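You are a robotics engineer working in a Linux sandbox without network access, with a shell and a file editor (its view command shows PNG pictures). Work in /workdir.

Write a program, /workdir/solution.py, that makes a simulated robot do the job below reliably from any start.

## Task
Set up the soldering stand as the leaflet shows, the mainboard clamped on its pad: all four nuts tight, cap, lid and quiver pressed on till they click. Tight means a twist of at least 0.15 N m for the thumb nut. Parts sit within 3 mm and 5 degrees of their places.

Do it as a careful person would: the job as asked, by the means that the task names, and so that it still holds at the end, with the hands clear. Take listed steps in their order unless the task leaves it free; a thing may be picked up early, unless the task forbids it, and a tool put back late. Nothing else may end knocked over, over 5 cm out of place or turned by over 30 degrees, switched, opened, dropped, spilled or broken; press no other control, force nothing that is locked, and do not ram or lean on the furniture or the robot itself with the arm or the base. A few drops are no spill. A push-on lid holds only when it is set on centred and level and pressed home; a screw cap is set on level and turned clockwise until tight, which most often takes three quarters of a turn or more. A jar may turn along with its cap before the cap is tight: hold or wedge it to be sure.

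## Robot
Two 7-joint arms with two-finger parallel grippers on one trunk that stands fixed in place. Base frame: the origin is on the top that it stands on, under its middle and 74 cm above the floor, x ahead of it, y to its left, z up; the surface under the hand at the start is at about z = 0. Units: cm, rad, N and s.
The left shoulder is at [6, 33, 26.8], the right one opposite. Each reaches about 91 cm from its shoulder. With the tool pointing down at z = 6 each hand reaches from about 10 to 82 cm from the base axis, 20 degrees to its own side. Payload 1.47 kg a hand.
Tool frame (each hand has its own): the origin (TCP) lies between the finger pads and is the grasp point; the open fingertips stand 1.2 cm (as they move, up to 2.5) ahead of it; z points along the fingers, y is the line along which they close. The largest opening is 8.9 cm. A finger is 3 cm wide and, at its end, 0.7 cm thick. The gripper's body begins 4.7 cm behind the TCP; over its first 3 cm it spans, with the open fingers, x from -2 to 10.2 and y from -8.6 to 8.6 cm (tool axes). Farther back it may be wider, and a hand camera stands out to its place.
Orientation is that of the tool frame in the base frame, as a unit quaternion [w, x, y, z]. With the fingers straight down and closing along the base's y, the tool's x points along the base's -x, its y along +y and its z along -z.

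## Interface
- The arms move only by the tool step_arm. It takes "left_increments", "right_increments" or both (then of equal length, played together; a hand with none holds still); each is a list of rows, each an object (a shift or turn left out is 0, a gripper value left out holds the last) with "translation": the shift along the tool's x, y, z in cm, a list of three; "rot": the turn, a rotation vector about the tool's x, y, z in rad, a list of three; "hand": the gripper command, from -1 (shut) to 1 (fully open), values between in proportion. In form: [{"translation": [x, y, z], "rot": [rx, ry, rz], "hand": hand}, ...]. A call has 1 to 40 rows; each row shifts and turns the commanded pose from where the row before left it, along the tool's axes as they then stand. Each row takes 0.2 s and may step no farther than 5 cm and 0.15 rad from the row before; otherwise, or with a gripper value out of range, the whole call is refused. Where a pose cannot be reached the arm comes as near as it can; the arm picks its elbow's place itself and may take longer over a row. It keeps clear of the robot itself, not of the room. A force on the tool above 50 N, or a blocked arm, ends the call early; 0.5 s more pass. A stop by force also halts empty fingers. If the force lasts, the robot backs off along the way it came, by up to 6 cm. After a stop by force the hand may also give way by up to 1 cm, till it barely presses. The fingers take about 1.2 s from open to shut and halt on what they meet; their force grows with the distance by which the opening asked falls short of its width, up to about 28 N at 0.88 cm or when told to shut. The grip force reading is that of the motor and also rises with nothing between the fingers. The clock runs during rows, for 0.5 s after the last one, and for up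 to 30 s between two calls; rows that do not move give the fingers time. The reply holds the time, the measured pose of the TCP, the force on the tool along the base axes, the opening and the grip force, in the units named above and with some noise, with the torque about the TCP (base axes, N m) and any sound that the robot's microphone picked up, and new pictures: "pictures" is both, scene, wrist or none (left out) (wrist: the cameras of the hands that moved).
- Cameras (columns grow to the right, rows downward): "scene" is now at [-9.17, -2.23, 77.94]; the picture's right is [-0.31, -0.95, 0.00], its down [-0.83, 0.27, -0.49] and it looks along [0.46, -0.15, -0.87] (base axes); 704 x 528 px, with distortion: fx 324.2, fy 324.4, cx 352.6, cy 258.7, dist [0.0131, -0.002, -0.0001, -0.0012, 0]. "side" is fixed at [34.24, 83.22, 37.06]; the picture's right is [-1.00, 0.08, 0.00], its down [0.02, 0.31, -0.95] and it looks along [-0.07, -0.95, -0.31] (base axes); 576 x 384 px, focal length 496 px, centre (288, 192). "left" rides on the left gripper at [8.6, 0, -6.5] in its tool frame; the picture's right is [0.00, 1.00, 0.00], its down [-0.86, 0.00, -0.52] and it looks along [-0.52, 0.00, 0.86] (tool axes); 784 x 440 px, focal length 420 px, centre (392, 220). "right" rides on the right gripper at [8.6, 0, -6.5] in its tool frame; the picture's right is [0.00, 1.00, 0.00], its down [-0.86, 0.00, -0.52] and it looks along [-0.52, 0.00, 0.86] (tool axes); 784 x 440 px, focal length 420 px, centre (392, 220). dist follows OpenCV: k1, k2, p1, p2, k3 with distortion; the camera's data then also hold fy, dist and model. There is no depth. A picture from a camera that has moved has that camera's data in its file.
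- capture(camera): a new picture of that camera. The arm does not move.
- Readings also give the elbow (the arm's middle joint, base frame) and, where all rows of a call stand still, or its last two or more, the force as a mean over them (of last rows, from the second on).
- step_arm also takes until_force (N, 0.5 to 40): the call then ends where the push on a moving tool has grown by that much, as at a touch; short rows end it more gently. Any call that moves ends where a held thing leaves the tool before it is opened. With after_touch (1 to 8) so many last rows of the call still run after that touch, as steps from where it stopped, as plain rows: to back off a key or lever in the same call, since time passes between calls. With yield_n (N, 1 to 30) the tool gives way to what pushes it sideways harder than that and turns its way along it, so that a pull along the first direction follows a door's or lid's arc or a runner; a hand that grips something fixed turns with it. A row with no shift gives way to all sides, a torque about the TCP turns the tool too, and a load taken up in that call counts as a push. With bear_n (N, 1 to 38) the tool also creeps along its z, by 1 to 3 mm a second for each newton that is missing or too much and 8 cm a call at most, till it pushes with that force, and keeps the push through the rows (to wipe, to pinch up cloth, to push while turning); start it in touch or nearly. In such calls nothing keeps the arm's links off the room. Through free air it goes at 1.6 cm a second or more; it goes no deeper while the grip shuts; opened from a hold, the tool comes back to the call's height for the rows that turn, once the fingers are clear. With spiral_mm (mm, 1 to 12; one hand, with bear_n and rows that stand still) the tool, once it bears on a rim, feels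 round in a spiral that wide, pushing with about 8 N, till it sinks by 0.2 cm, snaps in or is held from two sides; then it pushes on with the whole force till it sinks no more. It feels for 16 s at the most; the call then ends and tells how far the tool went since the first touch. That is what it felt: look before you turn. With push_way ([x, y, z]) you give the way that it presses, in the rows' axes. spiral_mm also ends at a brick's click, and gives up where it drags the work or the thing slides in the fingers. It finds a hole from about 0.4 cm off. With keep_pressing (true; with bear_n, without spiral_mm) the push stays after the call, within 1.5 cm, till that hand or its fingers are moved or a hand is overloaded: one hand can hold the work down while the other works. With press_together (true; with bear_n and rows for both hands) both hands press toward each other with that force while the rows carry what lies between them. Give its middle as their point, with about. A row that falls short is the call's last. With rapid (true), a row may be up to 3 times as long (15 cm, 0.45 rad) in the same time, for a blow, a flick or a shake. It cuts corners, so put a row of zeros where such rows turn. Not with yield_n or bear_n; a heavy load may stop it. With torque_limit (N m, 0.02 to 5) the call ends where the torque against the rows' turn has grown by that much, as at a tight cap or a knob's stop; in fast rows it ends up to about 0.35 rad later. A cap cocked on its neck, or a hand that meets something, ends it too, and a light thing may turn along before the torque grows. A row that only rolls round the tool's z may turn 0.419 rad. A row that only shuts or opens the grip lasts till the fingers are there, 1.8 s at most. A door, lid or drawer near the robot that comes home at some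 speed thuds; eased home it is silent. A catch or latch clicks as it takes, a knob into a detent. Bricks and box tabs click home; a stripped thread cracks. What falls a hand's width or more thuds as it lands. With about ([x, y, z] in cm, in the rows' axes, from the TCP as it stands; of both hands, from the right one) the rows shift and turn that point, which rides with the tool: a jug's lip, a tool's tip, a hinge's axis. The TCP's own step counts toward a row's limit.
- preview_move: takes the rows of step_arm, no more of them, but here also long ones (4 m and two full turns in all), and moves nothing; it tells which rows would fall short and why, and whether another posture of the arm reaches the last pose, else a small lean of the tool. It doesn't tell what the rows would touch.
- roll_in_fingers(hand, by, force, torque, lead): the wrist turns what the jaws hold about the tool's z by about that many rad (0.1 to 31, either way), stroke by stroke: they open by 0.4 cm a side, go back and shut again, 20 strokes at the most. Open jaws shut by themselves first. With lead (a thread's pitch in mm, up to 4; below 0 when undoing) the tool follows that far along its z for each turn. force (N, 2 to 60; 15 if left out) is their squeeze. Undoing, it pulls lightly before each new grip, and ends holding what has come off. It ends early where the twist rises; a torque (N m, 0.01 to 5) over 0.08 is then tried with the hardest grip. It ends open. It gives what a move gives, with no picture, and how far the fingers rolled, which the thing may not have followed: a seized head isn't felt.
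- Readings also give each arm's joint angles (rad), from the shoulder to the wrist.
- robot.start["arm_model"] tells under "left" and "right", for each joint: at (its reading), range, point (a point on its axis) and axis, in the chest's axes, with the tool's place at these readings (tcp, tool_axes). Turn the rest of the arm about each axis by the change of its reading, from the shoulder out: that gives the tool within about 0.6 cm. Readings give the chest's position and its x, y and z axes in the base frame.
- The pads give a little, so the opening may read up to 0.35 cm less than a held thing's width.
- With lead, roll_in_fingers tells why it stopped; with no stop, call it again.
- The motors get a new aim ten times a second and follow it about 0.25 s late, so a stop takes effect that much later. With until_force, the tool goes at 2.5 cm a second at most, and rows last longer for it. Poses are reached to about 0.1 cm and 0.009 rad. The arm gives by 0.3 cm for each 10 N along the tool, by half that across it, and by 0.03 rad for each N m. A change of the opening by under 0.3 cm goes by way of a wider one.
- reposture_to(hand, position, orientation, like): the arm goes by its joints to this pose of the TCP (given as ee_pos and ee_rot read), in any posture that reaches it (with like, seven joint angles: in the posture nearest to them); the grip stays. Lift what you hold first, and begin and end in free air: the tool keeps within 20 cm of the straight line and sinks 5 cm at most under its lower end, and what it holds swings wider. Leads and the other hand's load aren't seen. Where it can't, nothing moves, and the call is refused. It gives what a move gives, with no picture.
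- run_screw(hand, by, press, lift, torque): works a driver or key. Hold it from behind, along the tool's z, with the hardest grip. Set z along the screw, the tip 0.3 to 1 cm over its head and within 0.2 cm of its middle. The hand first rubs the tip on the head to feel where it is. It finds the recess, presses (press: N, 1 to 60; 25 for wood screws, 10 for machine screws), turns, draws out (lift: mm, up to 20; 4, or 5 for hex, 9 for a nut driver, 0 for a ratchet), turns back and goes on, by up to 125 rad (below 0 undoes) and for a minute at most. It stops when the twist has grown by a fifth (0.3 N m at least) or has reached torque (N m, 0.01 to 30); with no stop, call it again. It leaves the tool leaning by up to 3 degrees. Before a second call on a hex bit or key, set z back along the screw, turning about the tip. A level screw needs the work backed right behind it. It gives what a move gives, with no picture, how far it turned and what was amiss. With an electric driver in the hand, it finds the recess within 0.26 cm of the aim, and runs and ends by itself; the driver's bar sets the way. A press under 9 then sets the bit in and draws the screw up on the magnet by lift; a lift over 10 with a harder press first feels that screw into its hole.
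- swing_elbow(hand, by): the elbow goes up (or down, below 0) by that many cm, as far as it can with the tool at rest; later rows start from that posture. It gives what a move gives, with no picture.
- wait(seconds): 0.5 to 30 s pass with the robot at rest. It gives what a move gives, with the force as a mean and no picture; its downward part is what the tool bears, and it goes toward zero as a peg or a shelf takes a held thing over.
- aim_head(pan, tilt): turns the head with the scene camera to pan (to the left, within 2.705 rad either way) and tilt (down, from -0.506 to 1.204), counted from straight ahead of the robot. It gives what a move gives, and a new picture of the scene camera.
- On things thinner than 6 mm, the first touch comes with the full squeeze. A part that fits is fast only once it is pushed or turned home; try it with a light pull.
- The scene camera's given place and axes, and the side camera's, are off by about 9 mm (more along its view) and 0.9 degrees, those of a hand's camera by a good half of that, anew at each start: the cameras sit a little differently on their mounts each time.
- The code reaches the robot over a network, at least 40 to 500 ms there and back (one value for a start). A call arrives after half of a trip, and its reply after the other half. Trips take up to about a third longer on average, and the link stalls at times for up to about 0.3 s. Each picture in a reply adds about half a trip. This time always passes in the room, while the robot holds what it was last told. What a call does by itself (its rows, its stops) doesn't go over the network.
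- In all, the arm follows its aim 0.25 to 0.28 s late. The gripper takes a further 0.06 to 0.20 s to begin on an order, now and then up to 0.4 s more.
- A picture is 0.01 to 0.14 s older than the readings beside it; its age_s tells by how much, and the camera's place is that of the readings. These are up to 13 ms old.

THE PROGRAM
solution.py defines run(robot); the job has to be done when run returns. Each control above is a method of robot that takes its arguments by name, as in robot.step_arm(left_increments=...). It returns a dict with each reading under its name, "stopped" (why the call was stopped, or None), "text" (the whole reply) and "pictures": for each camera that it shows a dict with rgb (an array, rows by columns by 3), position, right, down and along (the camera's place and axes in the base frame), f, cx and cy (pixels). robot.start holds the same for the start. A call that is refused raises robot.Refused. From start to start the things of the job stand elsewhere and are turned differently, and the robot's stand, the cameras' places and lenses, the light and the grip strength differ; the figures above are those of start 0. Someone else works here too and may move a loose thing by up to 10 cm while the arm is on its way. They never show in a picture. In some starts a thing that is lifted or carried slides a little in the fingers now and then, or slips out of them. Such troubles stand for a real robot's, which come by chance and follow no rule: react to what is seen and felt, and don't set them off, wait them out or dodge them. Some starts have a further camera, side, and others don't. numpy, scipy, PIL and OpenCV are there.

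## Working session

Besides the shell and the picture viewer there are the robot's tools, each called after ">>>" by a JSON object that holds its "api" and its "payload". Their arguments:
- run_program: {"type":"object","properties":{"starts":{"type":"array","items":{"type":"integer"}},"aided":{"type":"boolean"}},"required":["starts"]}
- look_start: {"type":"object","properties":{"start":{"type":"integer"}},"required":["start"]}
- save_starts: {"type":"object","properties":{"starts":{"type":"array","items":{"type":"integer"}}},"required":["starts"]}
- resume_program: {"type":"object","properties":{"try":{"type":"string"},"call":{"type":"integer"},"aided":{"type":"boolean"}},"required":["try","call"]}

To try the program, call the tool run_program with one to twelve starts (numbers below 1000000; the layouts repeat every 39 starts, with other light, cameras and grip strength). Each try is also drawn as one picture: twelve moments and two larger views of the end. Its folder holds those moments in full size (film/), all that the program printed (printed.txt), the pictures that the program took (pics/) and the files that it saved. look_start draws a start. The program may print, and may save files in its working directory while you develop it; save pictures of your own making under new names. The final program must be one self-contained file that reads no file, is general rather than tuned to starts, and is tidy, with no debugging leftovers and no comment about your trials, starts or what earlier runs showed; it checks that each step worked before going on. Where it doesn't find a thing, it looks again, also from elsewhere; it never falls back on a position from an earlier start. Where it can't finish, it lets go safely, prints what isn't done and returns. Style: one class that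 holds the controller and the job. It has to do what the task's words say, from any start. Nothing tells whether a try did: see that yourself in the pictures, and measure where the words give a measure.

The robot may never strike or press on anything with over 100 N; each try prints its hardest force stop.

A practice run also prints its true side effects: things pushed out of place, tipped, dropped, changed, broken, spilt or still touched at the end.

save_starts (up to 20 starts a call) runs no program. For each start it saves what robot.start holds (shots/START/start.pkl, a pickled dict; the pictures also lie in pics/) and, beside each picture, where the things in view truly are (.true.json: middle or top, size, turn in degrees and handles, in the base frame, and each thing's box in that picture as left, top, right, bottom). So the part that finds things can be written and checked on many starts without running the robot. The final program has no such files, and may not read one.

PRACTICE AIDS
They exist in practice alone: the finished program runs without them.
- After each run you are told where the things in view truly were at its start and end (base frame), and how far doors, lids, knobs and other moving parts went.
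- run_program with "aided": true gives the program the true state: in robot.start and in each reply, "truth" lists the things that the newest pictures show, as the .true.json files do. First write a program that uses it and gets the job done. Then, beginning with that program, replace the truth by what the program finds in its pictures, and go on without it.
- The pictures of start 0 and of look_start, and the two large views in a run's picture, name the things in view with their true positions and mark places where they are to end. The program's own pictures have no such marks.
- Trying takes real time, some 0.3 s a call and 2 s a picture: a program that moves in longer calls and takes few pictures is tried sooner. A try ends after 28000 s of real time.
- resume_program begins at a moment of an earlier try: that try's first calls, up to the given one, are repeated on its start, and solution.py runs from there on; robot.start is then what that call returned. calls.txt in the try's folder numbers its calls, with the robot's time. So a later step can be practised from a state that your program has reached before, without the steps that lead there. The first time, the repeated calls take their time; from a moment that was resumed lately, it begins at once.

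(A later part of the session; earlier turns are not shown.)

```bash
cd /workdir; cat src/00_head.py src/20_motion.py
```

```text
"""Set up the soldering stand as its leaflet shows.

The head camera measures the room; the hand cameras find the parts by colour
and fit solid models to their edges.  Lengths are cm, angles rad, forces N, and
poses are 4 x 4 matrices in the robot's base frame unless said otherwise.
"""
from collections import namedtuple
from itertools import product
from types import SimpleNamespace

import cv2
import numpy as np
from scipy import ndimage
from scipy.spatial.transform import Rotation

ARMS = ("left", "right")
UP = np.array([0.0, 0.0, 1.0])


def frame(position=(0, 0, 0), turn=(0, 0, 0)):
    """Pose from a position and a rotation vector."""
    pose = np.eye(4)
    pose[:3, :3] = cv2.Rodrigues(np.array(turn, float))[0]
    pose[:3, 3] = position
    return pose


def inverse(pose):
    out = np.eye(4)
    out[:3, :3] = pose[:3, :3].T
    out[:3, 3] = -pose[:3, :3].T @ pose[:3, 3]
    return out


def carry(pose, points):
    return np.asarray(points, float) @ pose[:3, :3].T + pose[:3, 3]


def shifted(pose, shift):
    return frame(shift) @ pose


def turn_of(pose):
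    return Rotation.from_matrix(pose[:3, :3]).as_rotvec()


def unit(vector):
    return vector / (np.linalg.norm(vector, axis=-1, keepdims=True) + 1e-12)


def wrap(angle):
    return (angle + np.pi) % (2 * np.pi) - np.pi


def tilt_of(pose):
    return np.arccos(np.clip(pose[2, 2], -1, 1))


def yaw_of(pose):
    return np.arctan2(pose[1, 0] - pose[0, 1], pose[0, 0] + pose[1, 1])


def laid_flat(pose, height):
    return frame((*pose[:2, 3], height), UP * yaw_of(pose))


def spins(count):
    """So many even turns about z."""
    return np.array([frame(turn=2 * np.pi * k / count * UP) for k in range(count)])


def hand_down(position, yaw, lean=0.0):
    """Tool pose with the fingers down; a positive lean lifts the camera's side."""
    return frame(position, (0, 0, yaw)) @ frame(turn=(0, np.pi + lean, 0))


def fingertip(width):
    """How far the fingertips stand ahead of the TCP at this opening."""
    return np.sqrt(5.5 ** 2 - (width / 2 - 0.8) ** 2) - 2.98


# ---------------------------------------------------------------- the robot

OPEN = 8.88
CAMERA_LEAN = np.arctan2(0.5167, 0.8562)
CAMERA_MOUNT = (frame((8.62, 0, -6.55), (0, -CAMERA_LEAN, 0))
                @ frame(turn=(0, 0, np.pi / 2)))
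REST = (0.0, -0.5, 0.0, 1.65, 0.0, 2.0)
# Families of postures, by the angle of the third joint.  To reach near the shoulder the
# upper arm also leans back by a given angle, and the elbow folds out to the side.
SWIVELS = [(angle, None) for angle in (0.0, 0.5, -0.5, 1.0, -1.0)]
FOLDS = [(-1.3, back) for back in (-1.0, -1.25, -1.5)]

# Balls (x, y, z, radius) that cover the links.  Those of the arm are given by
# link for the upright arm, from the shoulder; those of the hand in tool axes.
LINK_BALLS = {
    2: [(0, 0, 12, 7.5), (0, 0, 21, 7.0)],
    3: [(5.25, 0, 29.3, 9.5)],
    4: [(-1, 0, 37, 7.5), (-2.5, 0, 46, 5.5), (-2.5, 0, 55, 6.0)],
    5: [(-2.5, 0, 63.6, 7.5)],
}
HAND_BALLS = np.array([
    (0, 0, -24.3, 5.5), (0, 0, -17.3, 4.5), (0, 0, -13, 4.3), (0, 0, -8.5, 3.8),
    (0, 6.3, -6, 2.4), (0, -6.3, -6, 2.4),
    (0, 3.5, -7.5, 2.5), (0, -3.5, -7.5, 2.5), (8.6, 0, -7, 2.5), (5.5, 0, -10, 2.5),
    (0, 4.5, -2.5, 1.8), (0, -4.5, -2.5, 1.8)], float)
# Capsules (from, to, radius): the foot and shoulder of each arm, and the head's column.
COLUMNS = np.array([(6, 33, 0, 6, 33, 20, 5.3), (6, 33, 24, 6, 33, 27, 7.5),
                    (6, -33, 0, 6, -33, 20, 5.3), (6, -33, 24, 6, -33, 27, 7.5),
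                    (0, 0, 0, 0, 0, 8, 7.0), (0, 0, 10, -14, 0, 75, 3.5)])
# The robot keeps each arm so much farther from these than the balls need.
SELF_MARGINS = dict(left=(2.6, -1.0, 2.6, 3.0, 0.0, 0.0), right=(2.6, 3.0, 2.6, -1.0, 0.0, 0.0))
# An easel leans back by this much for each cm of its height.
EASEL_SLOPE, EASEL_HEIGHT = 0.46, 32.0

BENCH_WIDTH = 116.0
SWEEPS = (0.0, -11.0, 9.0)
HOVER = 4.5
CARRY_HEIGHTS = (4.4, 5.8, 7.2, 9.0)
LIKELY, SURE = 0.4, 0.56
# A model is compared with a picture on so many cells each way, and slid across it by so many.
CELLS, SLIDE = 20, 9
FLOOR = np.stack(np.meshgrid(np.arange(-8, 100, 0.5), np.arange(-110, 110, 0.5), [0.0], indexing="ij"), -1)[:, :, 0]
class SolderingStand:
    """The controller of both arms and the job they do."""

    def __init__(self, robot):
        self.robot = robot
        self.now = robot.start
        self.chains = {arm: self.read_chain(arm) for arm in ARMS}
        for arm in ARMS:
            self.chains[arm].parked = self.balls(arm, np.r_[REST, 0])
        self.room = self.mat = self.base = None
        self.trays = self.racks = NOTHING
        self.offset = {arm: np.zeros(3) for arm in ARMS}
        self.mount = {arm: np.eye(4) for arm in ARMS}
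        self.standoffs = {arm: [] for arm in ARMS}
        self.calibrated = set()
        self.tint = {}
        self.things = []
        self.load = {arm: np.zeros((0, 3)) for arm in ARMS}
        self.held = self.grasp = None
        self.base_checked = False
        self.fallen = set()
        self.aim = {}
        self.level, self.skyline = 0.0, 8.5
        self.shunned = []
        self.sounds = []

    # ------------------------------------------------------------ kinematics

    def read_chain(self, arm):
        """Joint axes, tool pose and covering balls of the upright arm."""
        model = self.robot.start["arm_model"][arm]
        moved = frame(self.robot.start["chest position"])
        points, axes = [], []
        for point, axis, angle in zip(model["point"], model["axis"], model["at"]):
            axis = unit(np.array(axis, float))
            points.append(carry(moved, point))
            axes.append(moved[:3, :3] @ axis)
            moved = moved @ frame(point, -angle * axis) @ frame(-np.array(point))
        tool = frame(model["tcp"], Rotation.from_matrix(np.transpose(model["tool_axes"])).as_rotvec())
        tool = moved @ tool
        balls = {link: np.array(rows, float) + [*points[0], 0] for link, rows in LINK_BALLS.items()}
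        balls[7] = np.c_[carry(tool, HAND_BALLS[:, :3]), HAND_BALLS[:, 3]]
        limits = np.array(model["range"]) + [0.05, -0.05]
        # The wrist is never to bend back, toward the bench.
        limits[5, 0] = 0.1
        return SimpleNamespace(points=np.array(points), axes=np.array(axes), tool=tool, balls=balls, limits=limits)

    def links(self, arm, joints):
        """How each link has moved from the upright arm."""
        chain = self.chains[arm]
        moved = [np.eye(4)]
        for point, axis, angle in zip(chain.points, chain.axes, joints):
            step = frame(turn=angle * axis)
            step[:3, 3] = point - step[:3, :3] @ point
            moved.append(moved[-1] @ step)
        return np.array(moved)

    def tool_at(self, arm, joints):
        return self.links(arm, joints)[7] @ self.chains[arm].tool

    def balls(self, arm, joints):
        moved = self.links(arm, joints)
        return np.vstack([np.c_[carry(moved[link], rows[:, :3]), rows[:, 3]]
                          for link, rows in self.chains[arm].balls.items()])

    def seed(self, arm, pose, swivel, back):
        """Rough elbow-up joints for a pose."""
        chain = self.chains[arm]
        wrist = carry(pose, (0, 0, -24.7)) - chain.points[0]
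        stretch = np.clip(np.hypot(*wrist[:2]) / 60, 0.2, 1.1)
        joints = np.array([np.arctan2(wrist[1], wrist[0]) * chain.axes[0, 2] - swivel, 1.7 * stretch - 1.1,
                           swivel, 3.3 - 1.9 * stretch, 0, 0.9, 0])
        if back:
            joints[[1, 3, 4, 5]] = back, 3.0, swivel, 1.2
        joints[6] = (yaw_of(inverse(self.tool_at(arm, joints)) @ pose)
                     * np.sign(chain.axes[6] @ chain.tool[:3, 2]))
        return joints

    def solve(self, arm, pose, seed, held=None):
        """Joints near the seed that give a tool pose, or None; one of them may be held as it is."""
        chain = self.chains[arm]
        joints = np.array(seed, float)
        free = np.arange(7) != held
        for _ in range(20):
            moved = self.links(arm, joints)
            tool = moved[7] @ chain.tool
            error = np.r_[pose[:3, 3] - tool[:3, 3], 30 * turn_of(pose @ inverse(tool))]
            if np.abs(error).max() < 0.01:
                joints[::2] = wrap(joints[::2])
                return joints if ((joints > chain.limits[:, 0]) & (joints < chain.limits[:, 1])).all() else None
            axes = np.einsum("nij,nj->ni", moved[:7, :3, :3], chain.axes)
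            points = np.einsum("nij,nj->ni", moved[:7, :3, :3], chain.points) + moved[:7, :3, 3]
            rates = np.c_[np.cross(axes, tool[:3, 3] - points), 30 * axes][free].T
            step = np.linalg.solve(rates.T @ rates + 0.5 * np.eye(free.sum()), rates.T @ error)
            joints[free] += step / max(1.0, np.abs(step).max() / 0.5)
        return None

    # -------------------------------------------------------------- clearance

    def room_gap(self, points):
        """Distance of points from the walls and the easels."""
        x, y, z = np.moveaxis(points, -1, 0)
        gap = np.minimum(self.room.back - x, y - self.room.right)
        for front, low, high in self.room.easels:
            ahead = (front + EASEL_SLOPE * z - x) / np.hypot(1, EASEL_SLOPE)
            outside = np.stack([ahead, np.maximum(low - y, y - high), z - EASEL_HEIGHT])
            gap = np.minimum(gap, np.linalg.norm(np.maximum(outside, 0), axis=0)
                             + np.minimum(outside.max(0), 0))
        return gap

    @staticmethod
    def column_gap(points, margins=0.0):
        off, along = points[..., None, :] - COLUMNS[:, :3], COLUMNS[:, 3:6] - COLUMNS[:, :3]
        share = np.clip((off * along).sum(-1) / (along ** 2).sum(1), 0, 1)
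        return (np.linalg.norm(off - share[..., None] * along, axis=-1) - COLUMNS[:, 6] - margins).min(-1)

    def clearance(self, arm, joints, parked=False):
        """Least distance of the arm from the room, the things and the other arm, as it is or parked."""
        balls = self.balls(arm, joints)
        points, radii = balls[:, :3], balls[:, 3]
        other = self.other(arm)
        theirs = self.chains[other].parked if parked else self.balls(other, self.joints(other))
        gaps = [np.linalg.norm(points[:, None] - theirs[:, :3], axis=2) - theirs[:, 3] - radii[:, None],
                self.column_gap(points[2:], SELF_MARGINS[arm]) - radii[2:],
                points[:, 2] - radii + np.where(radii < 5, 1.0, -0.5)]
        if self.room:
            gaps.append(self.room_gap(points) - radii)
        low = (radii > 4.4) & (points[:, 2] - radii < self.skyline + 2)
        if low.any():
            gaps.append(distance_to(self.obstacles(), points[low]) - radii[low])
        return min(gap.min() for gap in gaps)

    def posture(self, arm, poses):
        """Joints for each of some poses near each other, in the clearest posture; and its clearance."""
        best, gap = None, 0.0
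        spans = [np.linalg.norm(carry(pose, (0, 0, -24.7)) - self.chains[arm].points[0]) for pose in poses]
        for swivel, back in SWIVELS * int(max(spans) < 75) + FOLDS * int(min(spans) < 24):
            way = [self.solve(arm, poses[-1], self.seed(arm, poses[-1], swivel, back), 1 if back else 2)]
            while way[0] is not None and len(way) < len(poses):
                way.insert(0, self.solve(arm, poses[-1 - len(way)], way[0]))
            # With the upper arm leaning back, an elbow turned inward would meet the robot's body.
            if (way[0] is not None and np.abs(np.diff(way, axis=0)).max(initial=0) < 2.2
                    and not any(joints[1] < -0.95 and joints[2] > 0.2 for joints in way)):
                least = min(self.clearance(arm, joints, parked=True) for joints in way)
                least = min(least, 1.0) if back else least
                if least > gap + (0 if best is None else 0.7):
                    best, gap = way, least
                if gap > 1.5:
                    break
        return best, gap

    def underside(self, arm, pose):
        """The height of the lowest point of the fingers and their load."""
        return pose[2, 3] + (self.load[arm] @ pose[2, :3]).min(initial=-2.8)

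    def headroom(self, arm, pose):
        """How far the tool and its load are above the height at which they pass over everything."""
        return self.underside(arm, pose) - self.skyline - 2.7

    def way_is_free(self, arm, start, end, floor, need):
        """Whether the joints may go straight from start to end, with no less headroom than floor."""
        shares = np.linspace(0, 1, 4 + int(10 * np.abs(end - start).max()))[1:]
        for share in np.r_[shares[::3], shares[1::3], shares[2::3]]:
            joints = start + share * (end - start)
            tool = self.tool_at(arm, joints)
            lowest = min(self.headroom(arm, tool), self.balls(arm, joints)[:, 2].min() - self.skyline - 5.5)
            if lowest < floor or self.clearance(arm, joints) < need:
                return False
            load = carry(tool, self.load[arm])
            if len(load) and min(self.room_gap(load).min(), self.column_gap(load).min()) < need:
                return False
        return True

    def route(self, arm, start, end):
        """Postures to pass on a free way from start to end, or None."""
        floor = min(-2.0, *(self.headroom(arm, self.tool_at(arm, q)) - 1.0 for q in (start, end)))
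        need = min(1.0, *(self.clearance(arm, q) - 0.3 for q in (start, end)))
        if self.way_is_free(arm, start, end, floor, need):
            return [end]
        dice = np.random.default_rng(0)
        trees = [[[start]], [[end]]]
        for attempt in range(600):
            grown, facing = trees[attempt % 2], trees[1 - attempt % 2]
            detour = dice.normal(size=7) * (0.15 + attempt / 600) * [1, 1, 0.3, 1, 0, 0.3, 1]
            detour[5] -= detour[1] + detour[3]
            aim = np.clip(start + dice.random() * (end - start) + detour, *self.chains[arm].limits.T)
            branch = min(grown, key=lambda way: np.abs(way[-1] - aim).sum())
            if not self.way_is_free(arm, branch[-1], aim, floor, need):
                continue
            grown.append(branch + [aim])
            for twig in (facing[0], min(facing, key=lambda way: np.abs(way[-1] - aim).sum())):
                if self.way_is_free(arm, aim, twig[-1], floor, need):
                    way = grown[-1] + twig[::-1]
                    return self.shortened(arm, way[::-1] if attempt % 2 else way, floor, need)
        return None

    def shortened(self, arm, way, floor, need):
        kept, at = [], 0
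        while at < len(way) - 1:
            at = next(k for k in range(len(way) - 1, at, -1)
                      if k == at + 1 or self.way_is_free(arm, way[at], way[k], floor, need))
            kept.append(way[at])
        return kept

    def level_legs(self, arm, start, end):
        """Postures to pass from start to end, so that the load neither sags nor rises on the way."""
        middle = (start + end) / 2
        sag = np.dot([self.underside(arm, self.tool_at(arm, q)) for q in (start, middle, end)], [0.5, -1, 0.5])
        if -1.5 < sag < 0.7 or np.abs(end - start).max() < 0.2:
            return [end]
        middle = self.solve(arm, shifted(self.tool_at(arm, middle), UP * sag), middle)
        return [end] if middle is None else self.level_legs(arm, start, middle) + self.level_legs(arm, middle, end)

    def passes_over(self, arm, start, end, solids):
        """Whether the hand and its load clear some solids, and any flat thing, on a straight way by the joints."""
        tools = np.array([self.tool_at(arm, q) for q in np.linspace(start, end, 3 + int(50 * np.abs(end - start).max()))])
        points = np.vstack([hand_points(self.width(arm)), self.load[arm]])
        points = points @ tools[:, :3, :3].transpose(0, 2, 1) + tools[:, None, :3, 3]
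        points = points[points[..., 2] < self.skyline + 2]
        return points[:, 2].min(initial=9) > 3.4 and distance_to(solids, points).min(initial=9) > 1.3

    def low_route(self, arm, poses):
        """The lowest free way for a load to above the first of some poses: the poses at its ends, and its legs."""
        quivers = [thing for thing in self.things if thing.kind is QUIVER]
        solids = joined([self.obstacles()] + [solid(*thing.pose[:2, 3], 0, 7.3, 5.0) for thing in quivers
                                              if thing is not self.held and not thing.seat])
        for height in CARRY_HEIGHTS if quivers else ():
            first, last = (shifted(pose, UP * max(0.0, height - self.underside(arm, pose)))
                           for pose in (self.pose(arm), poses[0]))
            start, (postures, _) = self.solve(arm, first, self.joints(arm)), self.posture(arm, [last, *poses])
            if start is None or postures is None:
                continue
            way = [start, *self.level_legs(arm, start, postures[0])]
            need = min(1.0, *(self.clearance(arm, q) - 0.3 for q in (start, way[-1])))
            if all(self.way_is_free(arm, *leg, -np.inf, need) and self.passes_over(arm, *leg, solids)
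                   for leg in zip(way, way[1:])):
                return first, last, way[1:]
        return None

    # ----------------------------------------------------------------- moving

    @staticmethod
    def other(arm):
        return ARMS[1 - ARMS.index(arm)]

    def joints(self, arm):
        return np.array(self.now[arm + "_joint angles"], float)

    def width(self, arm):
        return self.now[arm + "_width"]

    def pose(self, arm):
        """The tool's pose, in the frame in which its camera is placed."""
        w, x, y, z = self.now[arm + "_ee_rot"]
        return frame(self.now[arm + "_ee_pos"] + self.offset[arm],
                     Rotation.from_quat([x, y, z, w]).as_rotvec())

    def order(self, control, **arguments):
        """Call one of the robot's controls; a refusal counts as a stop."""
        try:
            self.now = getattr(self.robot, control)(**arguments)
        except self.robot.Refused as refusal:
            self.now = dict(self.now, stopped=f"refused: {refusal}", pictures={}, heard=None)
        self.sounds += [self.now["heard"]] if self.now.get("heard") else []
        if self.now["stopped"] or "bear_n" in arguments or "torque" in arguments:
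            self.aim = {}
        if self.held and ("left the tool" in (self.now["stopped"] or "")
                          or self.width(self.grasp.arm) < self.grasp.width - 0.6):
            self.note_fall()
        return self.now

    def note_fall(self):
        """Take it that the held part now lies below the hand."""
        thing, arm = self.held, self.grasp.arm
        pose = self.pose(arm) @ inverse(self.grasp.hold)
        hull = carry(pose, thing.kind.hull)
        thing.pose = shifted(pose, UP * (self.ground(hull.mean(0), self.obstacles()) - hull[:, 2].min()))
        thing.seen, thing.score, thing.misses = False, LIKELY, max(0, thing.misses - 1)
        self.fallen.add(thing.kind.name)
        self.note("FELL", thing.kind.name, thing.pose[:3, 3].round(1), "from", round(hull[:, 2].min(), 1))
        self.unload(arm)

    def rows(self, start, end, stride=3.0):
        """Rows that lead the tool straight from one pose to another."""
        change = inverse(start) @ end
        turn = turn_of(change)
        count = int(max(np.linalg.norm(change[:3, 3]) / stride, np.linalg.norm(turn) / 0.12)) + 1
        return [{"translation": (change[:3, 3] @ frame(turn=turn * i / count)[:3, :3] / count).tolist(),
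                 "rot": (turn / count).tolist()} for i in range(count)]

    def play(self, arm, rows, **options):
        for first in range(0, len(rows), 40):
            self.order("step_arm", **{arm + "_increments": rows[first:first + 40]}, **options)
            if self.now["stopped"]:
                break
        return self.now

    def move(self, arm, pose, stride=3.0, **options):
        """A short straight move, counted from the pose that the arm was last told where that is known."""
        start = self.aim.get(arm, self.pose(arm))
        self.aim[arm] = pose
        self.play(arm, self.rows(start, pose, stride), **options)
        if np.linalg.norm((self.pose(arm) - pose)[:3, 3]) > 0.6:
            self.aim = {}
        return self.now

    def overhead(self, arm, pose, more=0.0):
        """Where the tool passes over everything: straight above a pose, or slanting off a column near it."""
        lift = max(0.0, more - self.headroom(arm, pose))
        offs = pose[:2, 3] - COLUMNS[:, :2]
        off = offs[np.linalg.norm(offs, axis=1).argmin()]
        way = lift * UP + np.r_[unit(off) * np.clip(21 - np.linalg.norm(off), 0, lift), 0]
        if way[:2].any() and self.hand_gap([shifted(pose, share * way) for share in (0.2, 0.4, 0.6)], OPEN * 0.7,
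                                           self.obstacles(near=pose[:3, 3])).min() < 1.5:
            way = lift * UP
        return shifted(pose, way)

    def rise(self, arm, more=0.0):
        if self.headroom(arm, self.pose(arm)) < more - 1.0:
            self.move(arm, self.overhead(arm, self.pose(arm), more))

    def swing(self, arm, joints):
        """Go straight by the joints to a posture, in legs that are nearly straight for the tool."""
        start = self.joints(arm)
        ends = [self.tool_at(arm, q)[:3, 3] for q in (start, (start + joints) / 2, joints)]
        if np.linalg.norm(ends[1] - (ends[0] + ends[2]) / 2) > 12 or ends[1][2] < min(ends[0][2], ends[2][2]) - 3:
            return self.swing(arm, (start + joints) / 2) and self.swing(arm, joints)
        pose = self.tool_at(arm, joints)
        x, y, z, w = Rotation.from_matrix(pose[:3, :3]).as_quat().tolist()
        self.order("reposture_to", hand=arm, position=pose[:3, 3].tolist(),
                   orientation=[w, x, y, z], like=joints.tolist())
        if self.now["stopped"]:
            return False
        self.aim[arm] = shifted(pose, self.offset[arm])
        return np.abs(self.joints(arm) - joints).max() < 0.5

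    def assume(self, arm, joints):
        """Go by a free way to a posture, anew from wherever a leg ends otherwise than planned."""
        for _ in range(2):
            way = self.route(arm, self.joints(arm), joints)
            if way and all(self.swing(arm, leg) for leg in way):
                return True
            if way is None or self.now["stopped"]:
                break
        return False

    def travel(self, arm, *poses, pictures="none"):
        """Bring the tool to the first pose, in a posture that suits all; tells whether it got there."""
        self.park(self.other(arm))
        held = self.held
        if self.approach(arm, poses, pictures):
            return True
        self.shunned += [(arm, poses[-1])] * (self.held is held)
        return False

    def approach(self, arm, poses, pictures):
        held = self.held
        low = held and self.low_route(arm, poses)
        if low:
            first, high, legs = low
            if first[2, 3] > self.pose(arm)[2, 3] + 0.3:
                self.move(arm, first)
            there = self.held and all(self.swing(arm, leg) for leg in legs)
        if not low or (self.held and not there):
            high = self.overhead(arm, poses[0])
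            postures, _ = self.posture(arm, [high, *poses])
            if postures is None:
                return False
            self.rise(arm)
            there = self.held is held and self.assume(arm, postures[0])
        if there and high[2, 3] > poses[0][2, 3] + 0.05:
            self.move(arm, poses[0], pictures=pictures)
        return bool(there) and not self.now["stopped"] and np.linalg.norm((self.pose(arm) - poses[0])[:3, 3]) < 1.0

    def parked(self, arm):
        return np.abs(self.joints(arm)[:6] - REST).max() < 0.15

    def park(self, arm):
        """Raise the arm over its own base, where it is in nobody's way."""
        if self.parked(arm):
            return True
        rest = np.r_[REST, np.clip(self.joints(arm)[6], -2.9, 2.9)]
        self.rise(arm)
        if self.assume(arm, rest):
            return True
        self.rise(arm, 20.0)
        return self.assume(arm, rest) or self.swing(arm, rest)

    def grip(self, arm, width, **options):
        """Bring the fingers to an opening, or shut them on what is between them."""
        return self.play(arm, [{"hand": float(np.clip(2 * width / OPEN - 1, -1, 1))}], **options)

    # ---------------------------------------------------------------- the room

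    def measure_room(self):
        """Find the two walls and the easels from where the green mat ends."""
        self.mat = np.zeros(FLOOR.shape[:2], bool)
        for pan in (0.45, -0.45):
            self.mat |= self.mat_in(self.order("aim_head", pan=pan, tilt=1.0)["pictures"]["scene"])
        self.room = self.room_from(self.mat)

    @staticmethod
    def mat_in(picture):
        """Which points of the floor grid the head camera shows as mat."""
        axes = np.array([picture["right"], picture["down"], picture["along"]])
        local = (FLOOR.reshape(-1, 3) - picture["position"]) @ axes.T
        lens = np.array([[picture["f"], 0, picture["cx"]],
                         [0, picture.get("fy", picture["f"]), picture["cy"]], [0, 0, 1.0]])
        local[:, 2] = np.maximum(local[:, 2], 0.3 * np.linalg.norm(local, axis=1))
        pixels = cv2.projectPoints(local, np.zeros(3), np.zeros(3), lens,
                                   np.array(picture.get("dist", np.zeros(5)), float))[0]
        pixels = pixels.reshape(*FLOOR.shape[:2], 2).astype(np.float32)
        image = cv2.remap(cv2.GaussianBlur(picture["rgb"].astype(np.float32), (0, 0), 0.9),
                          pixels[..., 0], pixels[..., 1], cv2.INTER_LINEAR)
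        logs = np.log(image + 2)
        tint = logs[..., [0, 2]] - logs[..., 1:2]
        near = (FLOOR[..., 0] < 50) & (np.abs(FLOOR[..., 1]) < 50) & (image[..., 1] > 10)
        green = near & (tint.sum(-1) < np.percentile(tint[near].sum(-1), 40))
        mat = np.linalg.norm(tint - np.median(tint[green], axis=0), axis=-1) < 0.11
        mat &= np.abs(logs[..., 1] - np.median(logs[green, 1])) < 0.55
        return ndimage.binary_opening(mat, np.ones((4, 4)))

    @staticmethod
    def room_from(mat):
        xs, ys = FLOOR[:, 0, 0], FLOOR[0, :, 1]
        labels, _ = ndimage.label(mat)
        sizes = np.bincount(labels.ravel())
        mat = mat & (sizes[labels] > 400)
        back = xs[np.flatnonzero(mat.sum(1) > 20).max()]
        right = ys[np.flatnonzero(mat.sum(0) > 30).min()]
        row = np.searchsorted(xs, back - 14)
        covered, _ = ndimage.label(~mat[row - 2:row + 20].any(0) & (ys > right))
        easels = []
        for (span,) in ndimage.find_objects(covered):
            if span.stop - span.start < 40:
                continue
            fronts = [xs[np.flatnonzero(column).max()] for column in mat[:row, span].T if column.any()]
            if not fronts:
                continue
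            front = max(np.percentile(fronts, 60), back - 27)
            edge = np.searchsorted(xs, front + 2.0)
            sides = np.flatnonzero(~mat[edge:edge + 3, span].any(0)) + span.start
            easels.append((front, ys[sides.min()], ys[sides.max()]))
        return SimpleNamespace(back=back, right=right, easels=easels)
```

```bash
cd /workdir; cat src/50_plan.py src/60_handle.py
```

```text
    # --------------------------------------------------------- planning grasps

    @staticmethod
    def holds(kind, any_way):
        """Ways to hold a part, best first: their cost, the grip's width and the tool's pose in the part's frame."""
        found = []
        for rank, grip in enumerate(kind.grips):
            leans, offsets, reaches = grip.leans, grip.offsets, grip.reaches
            if any_way:
                leans, offsets = range(-180, 180, 10), (0.0, 0.7, -0.7, 1.1, -1.1)
                reaches = sorted({*reaches, 0.4, 0.7} - {0.0}, reverse=True)
            for lean, offset, reach in product(leans, offsets, reaches):
                hold = (hand_down(UP * grip.height, grip.spin, np.radians(lean))
                        @ frame((-offset, 0, reach - fingertip(grip.width))))
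                cost = 0.4 * abs(offset) + (1.5 if any_way else 4.5) * (reaches[0] - reach) + 0.15 * rank
                found.append((cost + (0 if any_way else 0.15 * leans.index(lean)), grip.width, hold))
        return sorted(found, key=lambda entry: entry[0])

    def pose_costs(self, poses, widths, solids, need=0.07):
        """What speaks against each tool pose: its slant and a lack of room for the hand; inf if there is none."""
        costs = np.full(len(poses), np.inf)
        slant = np.arccos(np.clip(-poses[:, 2, 2], -1, 1))
        fair = np.flatnonzero((slant < 1.33) & (np.abs(poses[:, 2, 1]) < 0.55) & (poses[:, 2, 0] > -0.6))
        for width, above in [*product(widths, [0.0]), *product([max(widths)], (2.0, HOVER))]:
            if len(fair):
                fair = fair[self.hand_gap(frame(above * UP) @ poses[fair], width, solids) > need]
        if len(fair):
            room = self.hand_gap(frame(0.3 * UP) @ poses[fair], max(widths), solids)
            costs[fair] = 1.5 * slant[fair] + 2 * np.abs(poses[fair, 2, 1]) + 4 * np.maximum(0, 0.4 - room)
        return costs

    def handiest(self, arm, poses, costs, lift, known):
        """The cheapest of some tool poses that the arm can take, coming from lift off it: its cost and index."""
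        outward = poses[:, :2, 3] - self.chains[arm].points[0, :2]
        costs = (costs + 3 * self.setbacks(arm, poses) + 0.15 * (1 - (poses[:, :2, 0] * unit(outward)).sum(1))
                 + 0.04 * np.maximum(0, np.linalg.norm(outward, axis=1) - 52))
        balls = HAND_BALLS[:, :3] @ poses[:, :3, :3].transpose(0, 2, 1) + poses[:, None, :3, 3]
        gaps = np.minimum(self.column_gap(balls, SELF_MARGINS[arm]), self.room_gap(balls)) - HAND_BALLS[:, 3]
        costs[gaps.min(1) < 0.3] = np.inf
        best = np.inf, None
        for k in np.argsort(costs):
            if costs[k] >= best[0]:
                break
            key = (arm, *np.round(poses[k, :3, 3] / 2.5), *np.round(poses[k, :3, :3].ravel() * 12))
            if key not in known:
                hover = shifted(poses[k], lift)
                known[key] = self.posture(arm, [self.overhead(arm, hover), hover, poses[k]])[1]
            if known[key] > 0.3:
                best = min(best, (costs[k] + 0.4 * max(0.0, 1.5 - known[key]), k))
        return best

    def put_costs(self, thing, seat, puts, width, need=0.07):
        """As pose_costs, for letting go of a thing in a seat or, with none, on the mat."""
        lifted = frame(UP * (seat.drop if seat else 0.2)) @ puts
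        return self.pose_costs(lifted, (width, width + 0.8), self.obstacles(thing, puts[0, :3, 3]), need)

    def lead_in(self, seat):
        """From where a part ends to where it is sighted before it goes there."""
        return UP * HOVER if seat is None else self.seat_pose(seat)[:3, 2] * (seat.entry + 1.5)

    def plan(self, thing, seat, goals, arms, any_way=False):
        """The best way to take a thing with one hand and put it down, or None.

        goals gives the poses it may end in, and their costs, for an arm and a way to hold it.
        """
        kind, best, known = thing.kind, None, {}
        starts = thing.pose @ kind.same
        here = self.obstacles(thing, self.middle(thing))
        for cost, width, hold in self.holds(kind, any_way):
            if best and cost >= best.cost - 0.3:
                break
            picks = starts @ hold
            openings = [(self.pose_costs(picks, (width, width + play), here) + 0.5 * (1.4 - play), width + play)
                        for play in (1.4, 0.7)]
            pick_costs = np.min([costs for costs, _ in openings], axis=0)
            for rank, arm in enumerate(arms):
                least, limit = cost + 0.1 * rank, best.cost if best else np.inf
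                if least + pick_costs.min() >= limit:
                    continue
                pick_cost, i = self.handiest(arm, picks, pick_costs, UP * HOVER, known)
                if least + pick_cost >= limit:
                    continue
                for ends, extra in goals(arm, hold):
                    costs = extra + self.put_costs(thing, seat, ends @ hold, width)
                    put_cost, j = self.handiest(arm, ends @ hold, costs, self.lead_in(seat), known)
                    if least + pick_cost + put_cost < limit:
                        best = SimpleNamespace(cost=least + pick_cost + put_cost, arm=arm, seat=seat, width=width,
                                               opening=min(openings, key=lambda entry: entry[0][i])[1],
                                               start=starts[i], hold=hold, end=ends[j])
                        break
        return best

    def seat_pose(self, seat):
        return self.base.pose @ seat.pose

    def seat_poses(self, seat):
        return self.seat_pose(seat) @ spins(seat.kind.fold or 24)

    def hands_for(self, thing):
        return [arm for arm in self.arms_for(self.middle(thing)) if arm in self.calibrated]

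    def plan_direct(self, thing, seat):
        return self.plan(thing, seat, lambda arm, hold: [(self.seat_poses(seat), 0.0)], self.hands_for(thing))

    def best_end(self, thing, seat, arm, width, hold, need=0.07):
        """The cost of bringing a part, held in some way, into its seat, and how it is then turned."""
        ends = self.seat_poses(seat)
        costs = self.put_costs(thing, seat, ends @ hold, width, need)
        cost, best = self.handiest(arm, ends @ hold, costs, self.lead_in(seat), {})
        return cost, None if best is None else ends[best]

    def server(self, thing, seat):
        """The arm that can best put a part into its seat."""
        return min(self.hands_for(thing), key=lambda arm: min(
            cost + self.best_end(thing, seat, arm, width, hold)[0] for cost, width, hold in self.holds(thing.kind, False)[:12]))

    def free_spots(self, thing, arms):
        """Bare places on the mat that some arms reach with ease, best first."""
        room = np.minimum(ndimage.distance_transform_edt(self.mat) * 0.5,
                          distance_to(self.obstacles(thing), FLOOR))[::2, ::2].ravel()
        spots = FLOOR[::2, ::2].reshape(-1, 3)
        spans = np.array([np.linalg.norm(spots[:, :2] - self.chains[arm].points[0, :2], axis=1) for arm in arms])
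        costs = np.maximum(0, np.abs(spans - 44) - 8).sum(0) + 5 * np.maximum(0, spans - 62).sum(0)
        costs += 4 * np.maximum(0, thing.kind.size + 5.5 - room) + 0.05 * np.linalg.norm(spots - self.middle(thing), axis=1)
        apart = np.minimum(self.room_gap(spots), self.column_gap(spots))
        costs += 2 * np.maximum(0, 16 - apart) + np.maximum(0, 26 - apart)
        costs[(room < thing.kind.size + 1.2) | (spots[:, 0] < 12)] = np.inf
        kept = []
        for k in np.argsort(costs)[:1500]:
            if np.isfinite(costs[k]) and all(np.linalg.norm(spots[k] - spot) > 7 for spot in kept):
                kept.append(spots[k] + self.level * UP)
        return kept[:3]

    def plan_detour(self, thing, seat):
        """A way to stand a thing on the bare mat or, failing that, to lay it there on its side or as it lies."""
        kind, server = thing.kind, self.server(thing, seat)
        spots = {arm: self.free_spots(thing, (arm, server)) for arm in self.calibrated}

        def tipped(tilts):
            return lambda hold: [(frame(turn=np.radians(tilt) * hold[:3, 1]), cost) for tilt, cost in tilts]

        def goals(attitudes, arm, hold):
            rests, costs = zip(*attitudes(hold))
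            rests = [shifted(rest, -np.r_[carry(rest, kind.middle)[:2], carry(rest, kind.hull)[:, 2].min()]) for rest in rests]
            return [(np.concatenate([frame(spot) @ spins(12) @ rest for rest in rests]), np.repeat(costs, 12))
                    for spot in spots[arm]]

        upright = tipped([(tilt, abs(tilt) / 12) for tilt in (0, 10, -10, 20, -20) + (30, -30) * (kind is SPACER)])
        first = tipped([(90, 0.0), (-90, 0.0)]) if kind is IRON or tilt_of(thing.pose) > 2.0 else upright
        for attitudes in (first, lambda hold: [(thing.pose @ same, 0.0) for same in kind.same[::4]]):
            plan = self.plan(thing, None, lambda arm, hold: goals(attitudes, arm, hold), self.hands_for(thing), True)
            if plan:
                return plan
        return None

    # ------------------------------------------------------- taking and putting

    def follow(self, thing, view):
        """Refit a resting thing's place and turn on one picture; tells whether it shows there."""
        kind = thing.kind
        weights = np.array([0, 0, 1e3 if kind is BASE else 1e5, 1e7, 1e7, 0])
        nudges = [(0.3 * x, 0.3 * y, 0, 0) for x, y in ((1, 0), (-1, 0), (0, 1), (0, -1))]
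        pose, met = self.refit(kind, view, self.others(thing), (thing.pose, np.eye(4), weights), nudges)
        self.note("follow", kind.name, (pose - thing.pose)[:3, 3].round(2), round(yaw_of(pose @ inverse(thing.pose)), 3), round(met, 2))
        if met < (0.5 if kind is BASE else 0.42):
            return False
        self.relocate(thing, pose)
        return True

    def follow_hold(self, thing, plan, view, fresh=False):
        """Refit how a part sits between the fingers: freshly gripped it is still at the height where it lay."""
        kind, expected = thing.kind, view.tool @ inverse(plan.hold)
        if fresh:
            weights = np.array([1e2, 2e3, 1e5, 1e5, 2e4, 1e3])
            nudges = [(0, y, 0, turn) for y in (0, 0.2, -0.2) for turn in (0, 0.06, -0.06) if kind.fold]
            nudges += [(0.3, 0, 0, 0), (-0.3, 0, 0, 0)]
        else:
            weights = np.array([3e3, 2e3, 3e3, 1e5, 2e4, 1e3])
            nudges = [(0, 0, 0.35, 0), (0.35, 0, 0, 0), (-0.35, 0, 0, 0), (0, 0, 0.7, 0)]
        pose, met = self.refit(kind, view, NOTHING, (expected, view.tool, weights), nudges)
        self.note("hold", kind.name, carry(inverse(view.tool) @ pose, kind.middle).round(2), 'change', (carry(inverse(view.tool) @ pose, kind.middle) - carry(inverse(plan.hold), kind.middle)).round(2), turn_of(inverse(view.tool) @ pose @ inverse(expected) @ view.tool).round(3), round(met, 2))
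        if met > 0.35:
            plan.hold = inverse(pose) @ view.tool
        thing.pose = view.tool @ inverse(plan.hold)
        self.load[plan.arm] = carry(inverse(plan.hold), kind.hull[::3])
        return met > 0.35

    def lower(self, arm, pose, force=3.0, stride=0.12):
        """Go gently to a pose, or till something is touched; gives what is left of the way."""
        self.move(arm, pose, stride, until_force=force)
        return pose[:3, 3] - self.pose(arm)[:3, 3]

    def push(self, arm, shift, force, stride=0.12):
        """Go gently by a shift from where the tool is, or till the hand meets a force."""
        self.aim = {}
        self.lower(arm, shifted(self.pose(arm), shift), force, stride)

    def unload(self, arm):
        self.load[arm], self.held = np.zeros((0, 3)), None

    def let_go(self, arm, width, way=UP):
        self.grip(arm, width)
        self.unload(arm)
        self.move(arm, shifted(self.pose(arm), way * HOVER), 1.0, pictures="wrist")

    def seize(self, thing, plan):
        """Grip a part as planned; tells whether it is between the fingers."""
        arm, thing.pose = plan.arm, plan.start
        pick = thing.pose @ plan.hold
        plan.way = unit(UP - pick[:3, 1] * pick[2, 1])
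        if not self.travel(arm, shifted(pick, plan.way * HOVER), pick):
            return False
        self.grip(arm, plan.opening, pictures="wrist")
        if not self.follow(thing, self.look(arm)):
            return False
        if not self.close_on(thing, plan):
            self.shunned.append((arm, pick))
            self.let_go(arm, plan.opening, plan.way)
            return False
        view = self.look(arm)
        hand = inverse(view.tool) @ thing.pose
        gripped = UP * carry(plan.hold, UP * fingertip(plan.width))[2]
        plan.hold = inverse(shifted(hand, (0, -carry(hand, gripped)[1], 0)))
        self.follow_hold(thing, plan, view, fresh=True)
        self.held, self.grasp, plan.pick = thing, plan, self.pose(arm)
        return True

    def lift(self, plan):
        """Lift a gripped part, or let it be if it resists; tells whether it came."""
        arm = plan.arm
        self.lower(arm, shifted(plan.pick, plan.way * HOVER), 9.0, 0.45)
        if self.now["stopped"] and self.held and (self.pose(arm) - plan.pick)[2, 3] < HOVER - 1:
            self.lower(arm, plan.pick)
            self.let_go(arm, plan.opening, plan.way)
        return bool(self.held)

    def close_on(self, thing, plan):
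        """Lower the open fingers round a part and shut them; tells whether it is between them."""
        arm, way, pick = plan.arm, plan.way, thing.pose @ plan.hold
        self.lower(arm, shifted(pick, way * 1.4), 4.0, 0.5)
        if self.now["stopped"]:
            return False
        short = -self.lower(arm, pick) @ way
        if short > 0.06 and not self.now["stopped"]:
            self.push(arm, -way * short, 3.0)
        if (self.pose(arm) - pick)[:3, 3] @ way > 0.35:
            return False
        self.grip(arm, 0.0, pictures="wrist")
        return plan.width - 0.6 < self.width(arm) < plan.width + 0.35

    def set_down(self, thing, plan, put):
        """Carry a held part to a pose of the tool at which it stands on the bench, and leave it there."""
        arm = plan.arm
        if self.travel(arm, shifted(put, UP * 1.5), put) and self.held:
            self.lower(arm, shifted(put, UP * -0.4), 2.0)
            self.leave(thing, plan)

    def leave(self, thing, plan):
        if self.held:
            thing.pose = self.pose(plan.arm) @ inverse(plan.hold)
        self.let_go(plan.arm, plan.width + 0.8)

    def free_hand(self, thing, plan):
        """Put down a part that is still held: where it came from, on the bare mat, or else right below."""
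        if not self.held:
            return
        arm, lowest = plan.arm, carry(plan.pick @ inverse(plan.hold), thing.kind.hull)[:, 2].min()
        lowered = shifted(plan.pick, -np.r_[plan.pick[:2, 3], lowest])
        for put in [plan.pick] + [shifted(turn @ lowered, spot) for spot in self.free_spots(thing, [arm]) for turn in spins(4)]:
            if self.held:
                self.set_down(thing, plan, put)
        if self.held:
            self.push(arm, -UP * self.pose(arm)[2, 3], 3.0, 0.4)
            self.leave(thing, plan)

    # ------------------------------------------------------ seating and fastening

    def line_up(self, thing, plan):
        """Bring a held part over its seat and sight both; tells whether it is ready to go in."""
        arm, seat = plan.arm, plan.seat
        for _ in range(3):
            put = plan.end @ plan.hold
            there = self.travel(arm, shifted(put, self.lead_in(seat)), put, pictures="wrist")
            view = there and self.look(arm)
            if not self.held:
                return False
            if there:
                end = inverse(self.base.pose) @ plan.end
                if not self.follow_hold(thing, plan, view):
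                    return False
                if not self.follow(self.base, view) and not self.base_checked:
                    self.base.seen = False
                    return False
                plan.end = self.base.pose @ end
                if np.isfinite(self.put_costs(thing, seat, (plan.end @ plan.hold)[None], plan.width, -0.15)[0]):
                    return True
            plan.end = self.best_end(thing, seat, arm, plan.width, plan.hold, -0.15)[1]
            if plan.end is None:
                return False
        return False

    def insert(self, plan):
        """Feel a part that is lined up into its seat, as far as it goes freely; tells whether it went in."""
        arm, seat, put, way = plan.arm, plan.seat, plan.end @ plan.hold, plan.end[:3, 2]
        slack = seat.drop + {None: 0.13, "click": 0.35, "screw": seat.entry + 0.2}[seat.fix]

        def short():
            self.note("   short", (self.pose(arm) - put)[:3, 3].round(2), self.now[arm + "_wrist_force"], str(self.now["stopped"])[26:70], self.now.get("heard") or "")
            return (self.pose(arm) - put)[:3, 3] @ way

        self.lower(arm, shifted(put, way * (seat.entry + 0.5)), 4.0, 0.3)
        if not self.now["stopped"]:
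            self.lower(arm, shifted(put, way * -0.3), stride=0.12 if seat.entry < 3 else 0.2)
        left = short()
        for feel in (False, True, False):
            if not self.held or left > seat.entry + 0.4:
                return False
            if feel and (left > slack or seat.fix == "screw"):
                self.play(arm, [{}] * 3, bear_n=8.0, spiral_mm=3.5, push_way=(-way @ self.pose(arm)[:3, :3]).tolist())
                left = short()
            elif left > slack:
                self.push(arm, -way * (left + 0.5), 7.0)
                left = short()
        return bool(self.held) and (seat.entry - 0.45 if seat.fix == "screw" else -0.6) < left <= slack

    def clicked(self):
        return bool(self.sounds) and any(word in self.sounds[-1] for word in ("snap", "click"))

    def press_home(self, plan):
        """Press a held part that is in its seat till it clicks."""
        for force in (12.0, 17.0, 22.0):
            if not self.clicked():
                self.push(plan.arm, -plan.end[:3, 2] * (0.5 + force / 25), force, 0.08)
                self.note("   pressed", force, (self.pose(plan.arm) - plan.end @ plan.hold)[:3, 3].round(2), self.now[plan.arm + "_wrist_force"], str(self.now["stopped"])[26:70], self.sounds)
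        return self.clicked()

    def screw_down(self, thing, plan):
        """Run a held nut down its stud and tighten it; one that jams early is run off again."""
        arm, rolled, stops = plan.arm, 0.0, 0
        while stops < 2 and rolled < 2 * NUT_RUN:
            self.order("roll_in_fingers", hand=arm, by=31.0, force=15.0, torque=NUT_TORQUE, lead=NUT_PITCH)
            stroke = abs(self.now.get("fingers rolled", 0.0))
            tight = "twist" in (self.now["stopped"] or "")
            self.note("   rolled", stroke, (self.pose(arm) - plan.end @ plan.hold)[:3, 3].round(2), self.now["stopped"], self.now.get("heard") or "")
            if not tight and (self.now["stopped"] or stroke < 1.0):
                return False
            rolled, thing.rolled = rolled + stroke, thing.rolled + stroke
            stops = stops + 1 if tight and (stops == 0 or stroke < 1.5) else int(tight)
        if stops and thing.rolled < 0.6 * NUT_RUN:
            for _ in range(int(thing.rolled / 12) + 1):
                self.order("roll_in_fingers", hand=arm, by=-12.0, force=25.0, lead=-NUT_PITCH)
            thing.rolled = 0.0
            return False
        return stops > 0

    def sits(self, thing, seat, view):
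        """Whether a part shows at its seat: in one picture or, failing that, in two more."""
        expected = thing.pose
        for _ in range(2):
            off = inverse(expected) @ thing.pose if self.follow(thing, view) else None
            if off is not None and np.linalg.norm(off[:3, 3]) < 0.2 and np.linalg.norm(turn_of(off)) < 0.06:
                return True
            thing.pose = expected
            end = inverse(self.base.pose) @ expected
            if not self.follow(self.base, view):
                break
            thing.pose = expected = self.base.pose @ end
        return self.examine(thing, self.views_on(self.middle(thing), thing))

    def examine(self, thing, views):
        """Whether some views show a part within the job's tolerance of where it is believed to be."""
        kind, end = thing.kind, inverse(self.base.pose) @ thing.pose
        level = self.base.pose, np.eye(4), np.array([0, 0, 0, 1e6, 1e6, 0])
        pose, met = self.fit(BASE, self.base.pose, views, self.others(self.base), (0.5, 0.3, 0.15, 0.1), level)
        if met > 0.5:
            self.relocate(self.base, pose)
        expected = self.base.pose @ end
        loose = expected, np.eye(4), np.array([10, 10, 10, 2e3, 2e3, 10])
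        thing.pose, met = self.fit(kind, expected, views, self.others(thing), (0.4, 0.25, 0.15, 0.1, 0.07), loose)
        off = np.linalg.norm(carry(thing.pose, kind.middle) - carry(expected, kind.middle))
        turned = np.linalg.norm(turn_of(inverse(expected) @ thing.pose))
        self.note("examine", kind.name, (carry(thing.pose, kind.middle) - carry(expected, kind.middle)).round(2), round(np.degrees(turned), 1), round(met, 2))
        return met > 0.42 and off < (0.6 if kind is IRON else 0.3) and turned < np.radians(6)

    def bring_in(self, thing, plan):
        """Carry a held part to its seat and put it in; tells whether it went in."""
        for _ in range(3):
            if not self.line_up(thing, plan):
                return False
            if self.insert(plan):
                return True
            if not self.held:
                return False
            self.lower(plan.arm, shifted(plan.end @ plan.hold, self.lead_in(plan.seat)), 9.0, 0.4)
        return False

    def finish(self, thing, plan):
        """Fasten a held part that is in its seat, and let go; tells whether it sits."""
        arm, seat = plan.arm, plan.seat
        thing.fast = self.press_home(plan) if seat.fix == "click" else self.screw_down(thing, plan) if seat.fix else False
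        if thing.kind is IRON:
            self.skyline = 19.5
        self.let_go(arm, plan.width + 0.8, -self.pose(arm)[:3, 2] if thing.kind is IRON else UP)
        thing.pose = plan.end
        return self.sits(thing, seat, self.look(arm)) and (thing.fast or not seat.fix)

    def off_seat(self, thing, seat):
        """How far a part's middle is beside and above its seat, and by what angle it is turned from it."""
        offs = inverse(self.seat_pose(seat)) @ thing.pose @ thing.kind.same
        turns = [np.linalg.norm(turn_of(off)) if thing.kind.fold else tilt_of(off) for off in offs]
        shift = carry(offs[np.argmin(turns)], thing.kind.middle) - thing.kind.middle
        return np.linalg.norm(shift[:2]), shift[2], min(turns)

    # ------------------------------------------------------------------ the job

    def prepare(self):
        """Get to know the room, the cameras and where everything lies; tells whether the base was found."""
        for arm in ARMS:
            self.park(arm)
        self.measure_room()
        for aside in SWEEPS:
            views = self.sweep(aside)
            self.map_mat(views)
            self.things = self.find(BASE, views, NOTHING, 1)
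            if self.things:
                self.base = self.things[0]
                self.base.seen = True
                for arm in ARMS:
                    if arm not in self.calibrated:
                        self.calibrate(arm)
            if len(self.calibrated) == 2 or (self.things and self.calibrated and aside == SWEEPS[-1]):
                self.take_stock(views)
                return True
        return False

    def fill(self, seat):
        """Bring a part into a seat, by way of the bare mat if it lies awkwardly; tells whether that worked."""
        self.base_checked = False
        for _ in range(8):
            if not self.base.seen:
                self.base_checked = self.find_base()
            thing = self.seek(seat) if self.base.seen else None
            if thing is None:
                return False
            if self.attempt(thing, seat):
                turn = yaw_of(inverse(self.seat_pose(seat)) @ thing.pose)
                thing.pose, thing.seat = self.seat_pose(seat) @ frame(turn=UP * turn), seat
                return True
        return False

    def attempt(self, thing, seat):
        """Take the next step with a part that has just been found; tells whether it now sits in its seat."""
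        beside, above, turned = self.off_seat(thing, seat)
        if np.hypot(beside, above) < 0.27 and turned < 0.08 and (thing.fast or not seat.fix):
            return True
        entered = seat.fix and beside < 0.3 and above < seat.entry + 0.1 and turned < 0.12
        thing.misses += 1
        plan = self.plan_direct(thing, seat) or (None if entered else self.plan_detour(thing, seat))
        self.note("plan", seat.kind.name, *(() if plan is None else (plan.arm, 'direct' if plan.seat else 'detour', round(plan.cost, 2), inverse(plan.hold)[:3, 3].round(2), 'lean', round(np.degrees(np.pi - tilt_of(plan.hold))), 'slants', [round(np.degrees(np.pi - tilt_of(p @ plan.hold))) for p in (plan.start, plan.end)], 'to', plan.end[:3, 3].round(1), round(np.degrees(tilt_of(plan.end))), 'entered' * bool(entered))))
        if plan is None:
            self.check_neighbours(thing)
        if plan is None or not self.seize(thing, plan):
            return False
        self.sounds = []
        if entered:
            plan.end = self.seat_pose(seat) @ frame(turn=UP * yaw_of(inverse(self.seat_pose(seat)) @ thing.pose))
            return self.finish(thing, plan)
        if self.lift(plan):
            if plan.seat is None:
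                thing.misses -= 1
                self.set_down(thing, plan, plan.end @ plan.hold)
            elif self.bring_in(thing, plan):
                return self.finish(thing, plan)
        self.free_hand(thing, plan)
        return False

    def inspect(self):
        """Look over the stand; a part that does not show in its seat counts as loose again."""
        views = self.views_on(self.middle(self.base), self.base, 27.0)
        for thing in [thing for thing in self.things if thing.seat and thing.kind not in (PAD, SPACER)]:
            pose = inverse(self.base.pose) @ thing.pose
            if not self.examine(thing, views):
                thing.pose = self.base.pose @ pose
                if not self.examine(thing, self.views_on(self.middle(thing), thing)):
                    thing.seat = None

    def empty_seats(self):
        return [seat for seat in SEATS if not any(thing.seat is seat for thing in self.things)]

    def work(self):
        """Do the whole job, in the leaflet's order, and tell what is left undone."""
        if self.prepare() and all(self.fill(seat) for seat in SEATS):
            self.inspect()
            all(self.fill(seat) for seat in self.empty_seats())
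        for arm in ARMS:
            self.park(arm)
        undone = [seat.kind.name for seat in self.empty_seats()]
        print("Not done: " + ", ".join(undone) if undone else "The stand is set up.")
```

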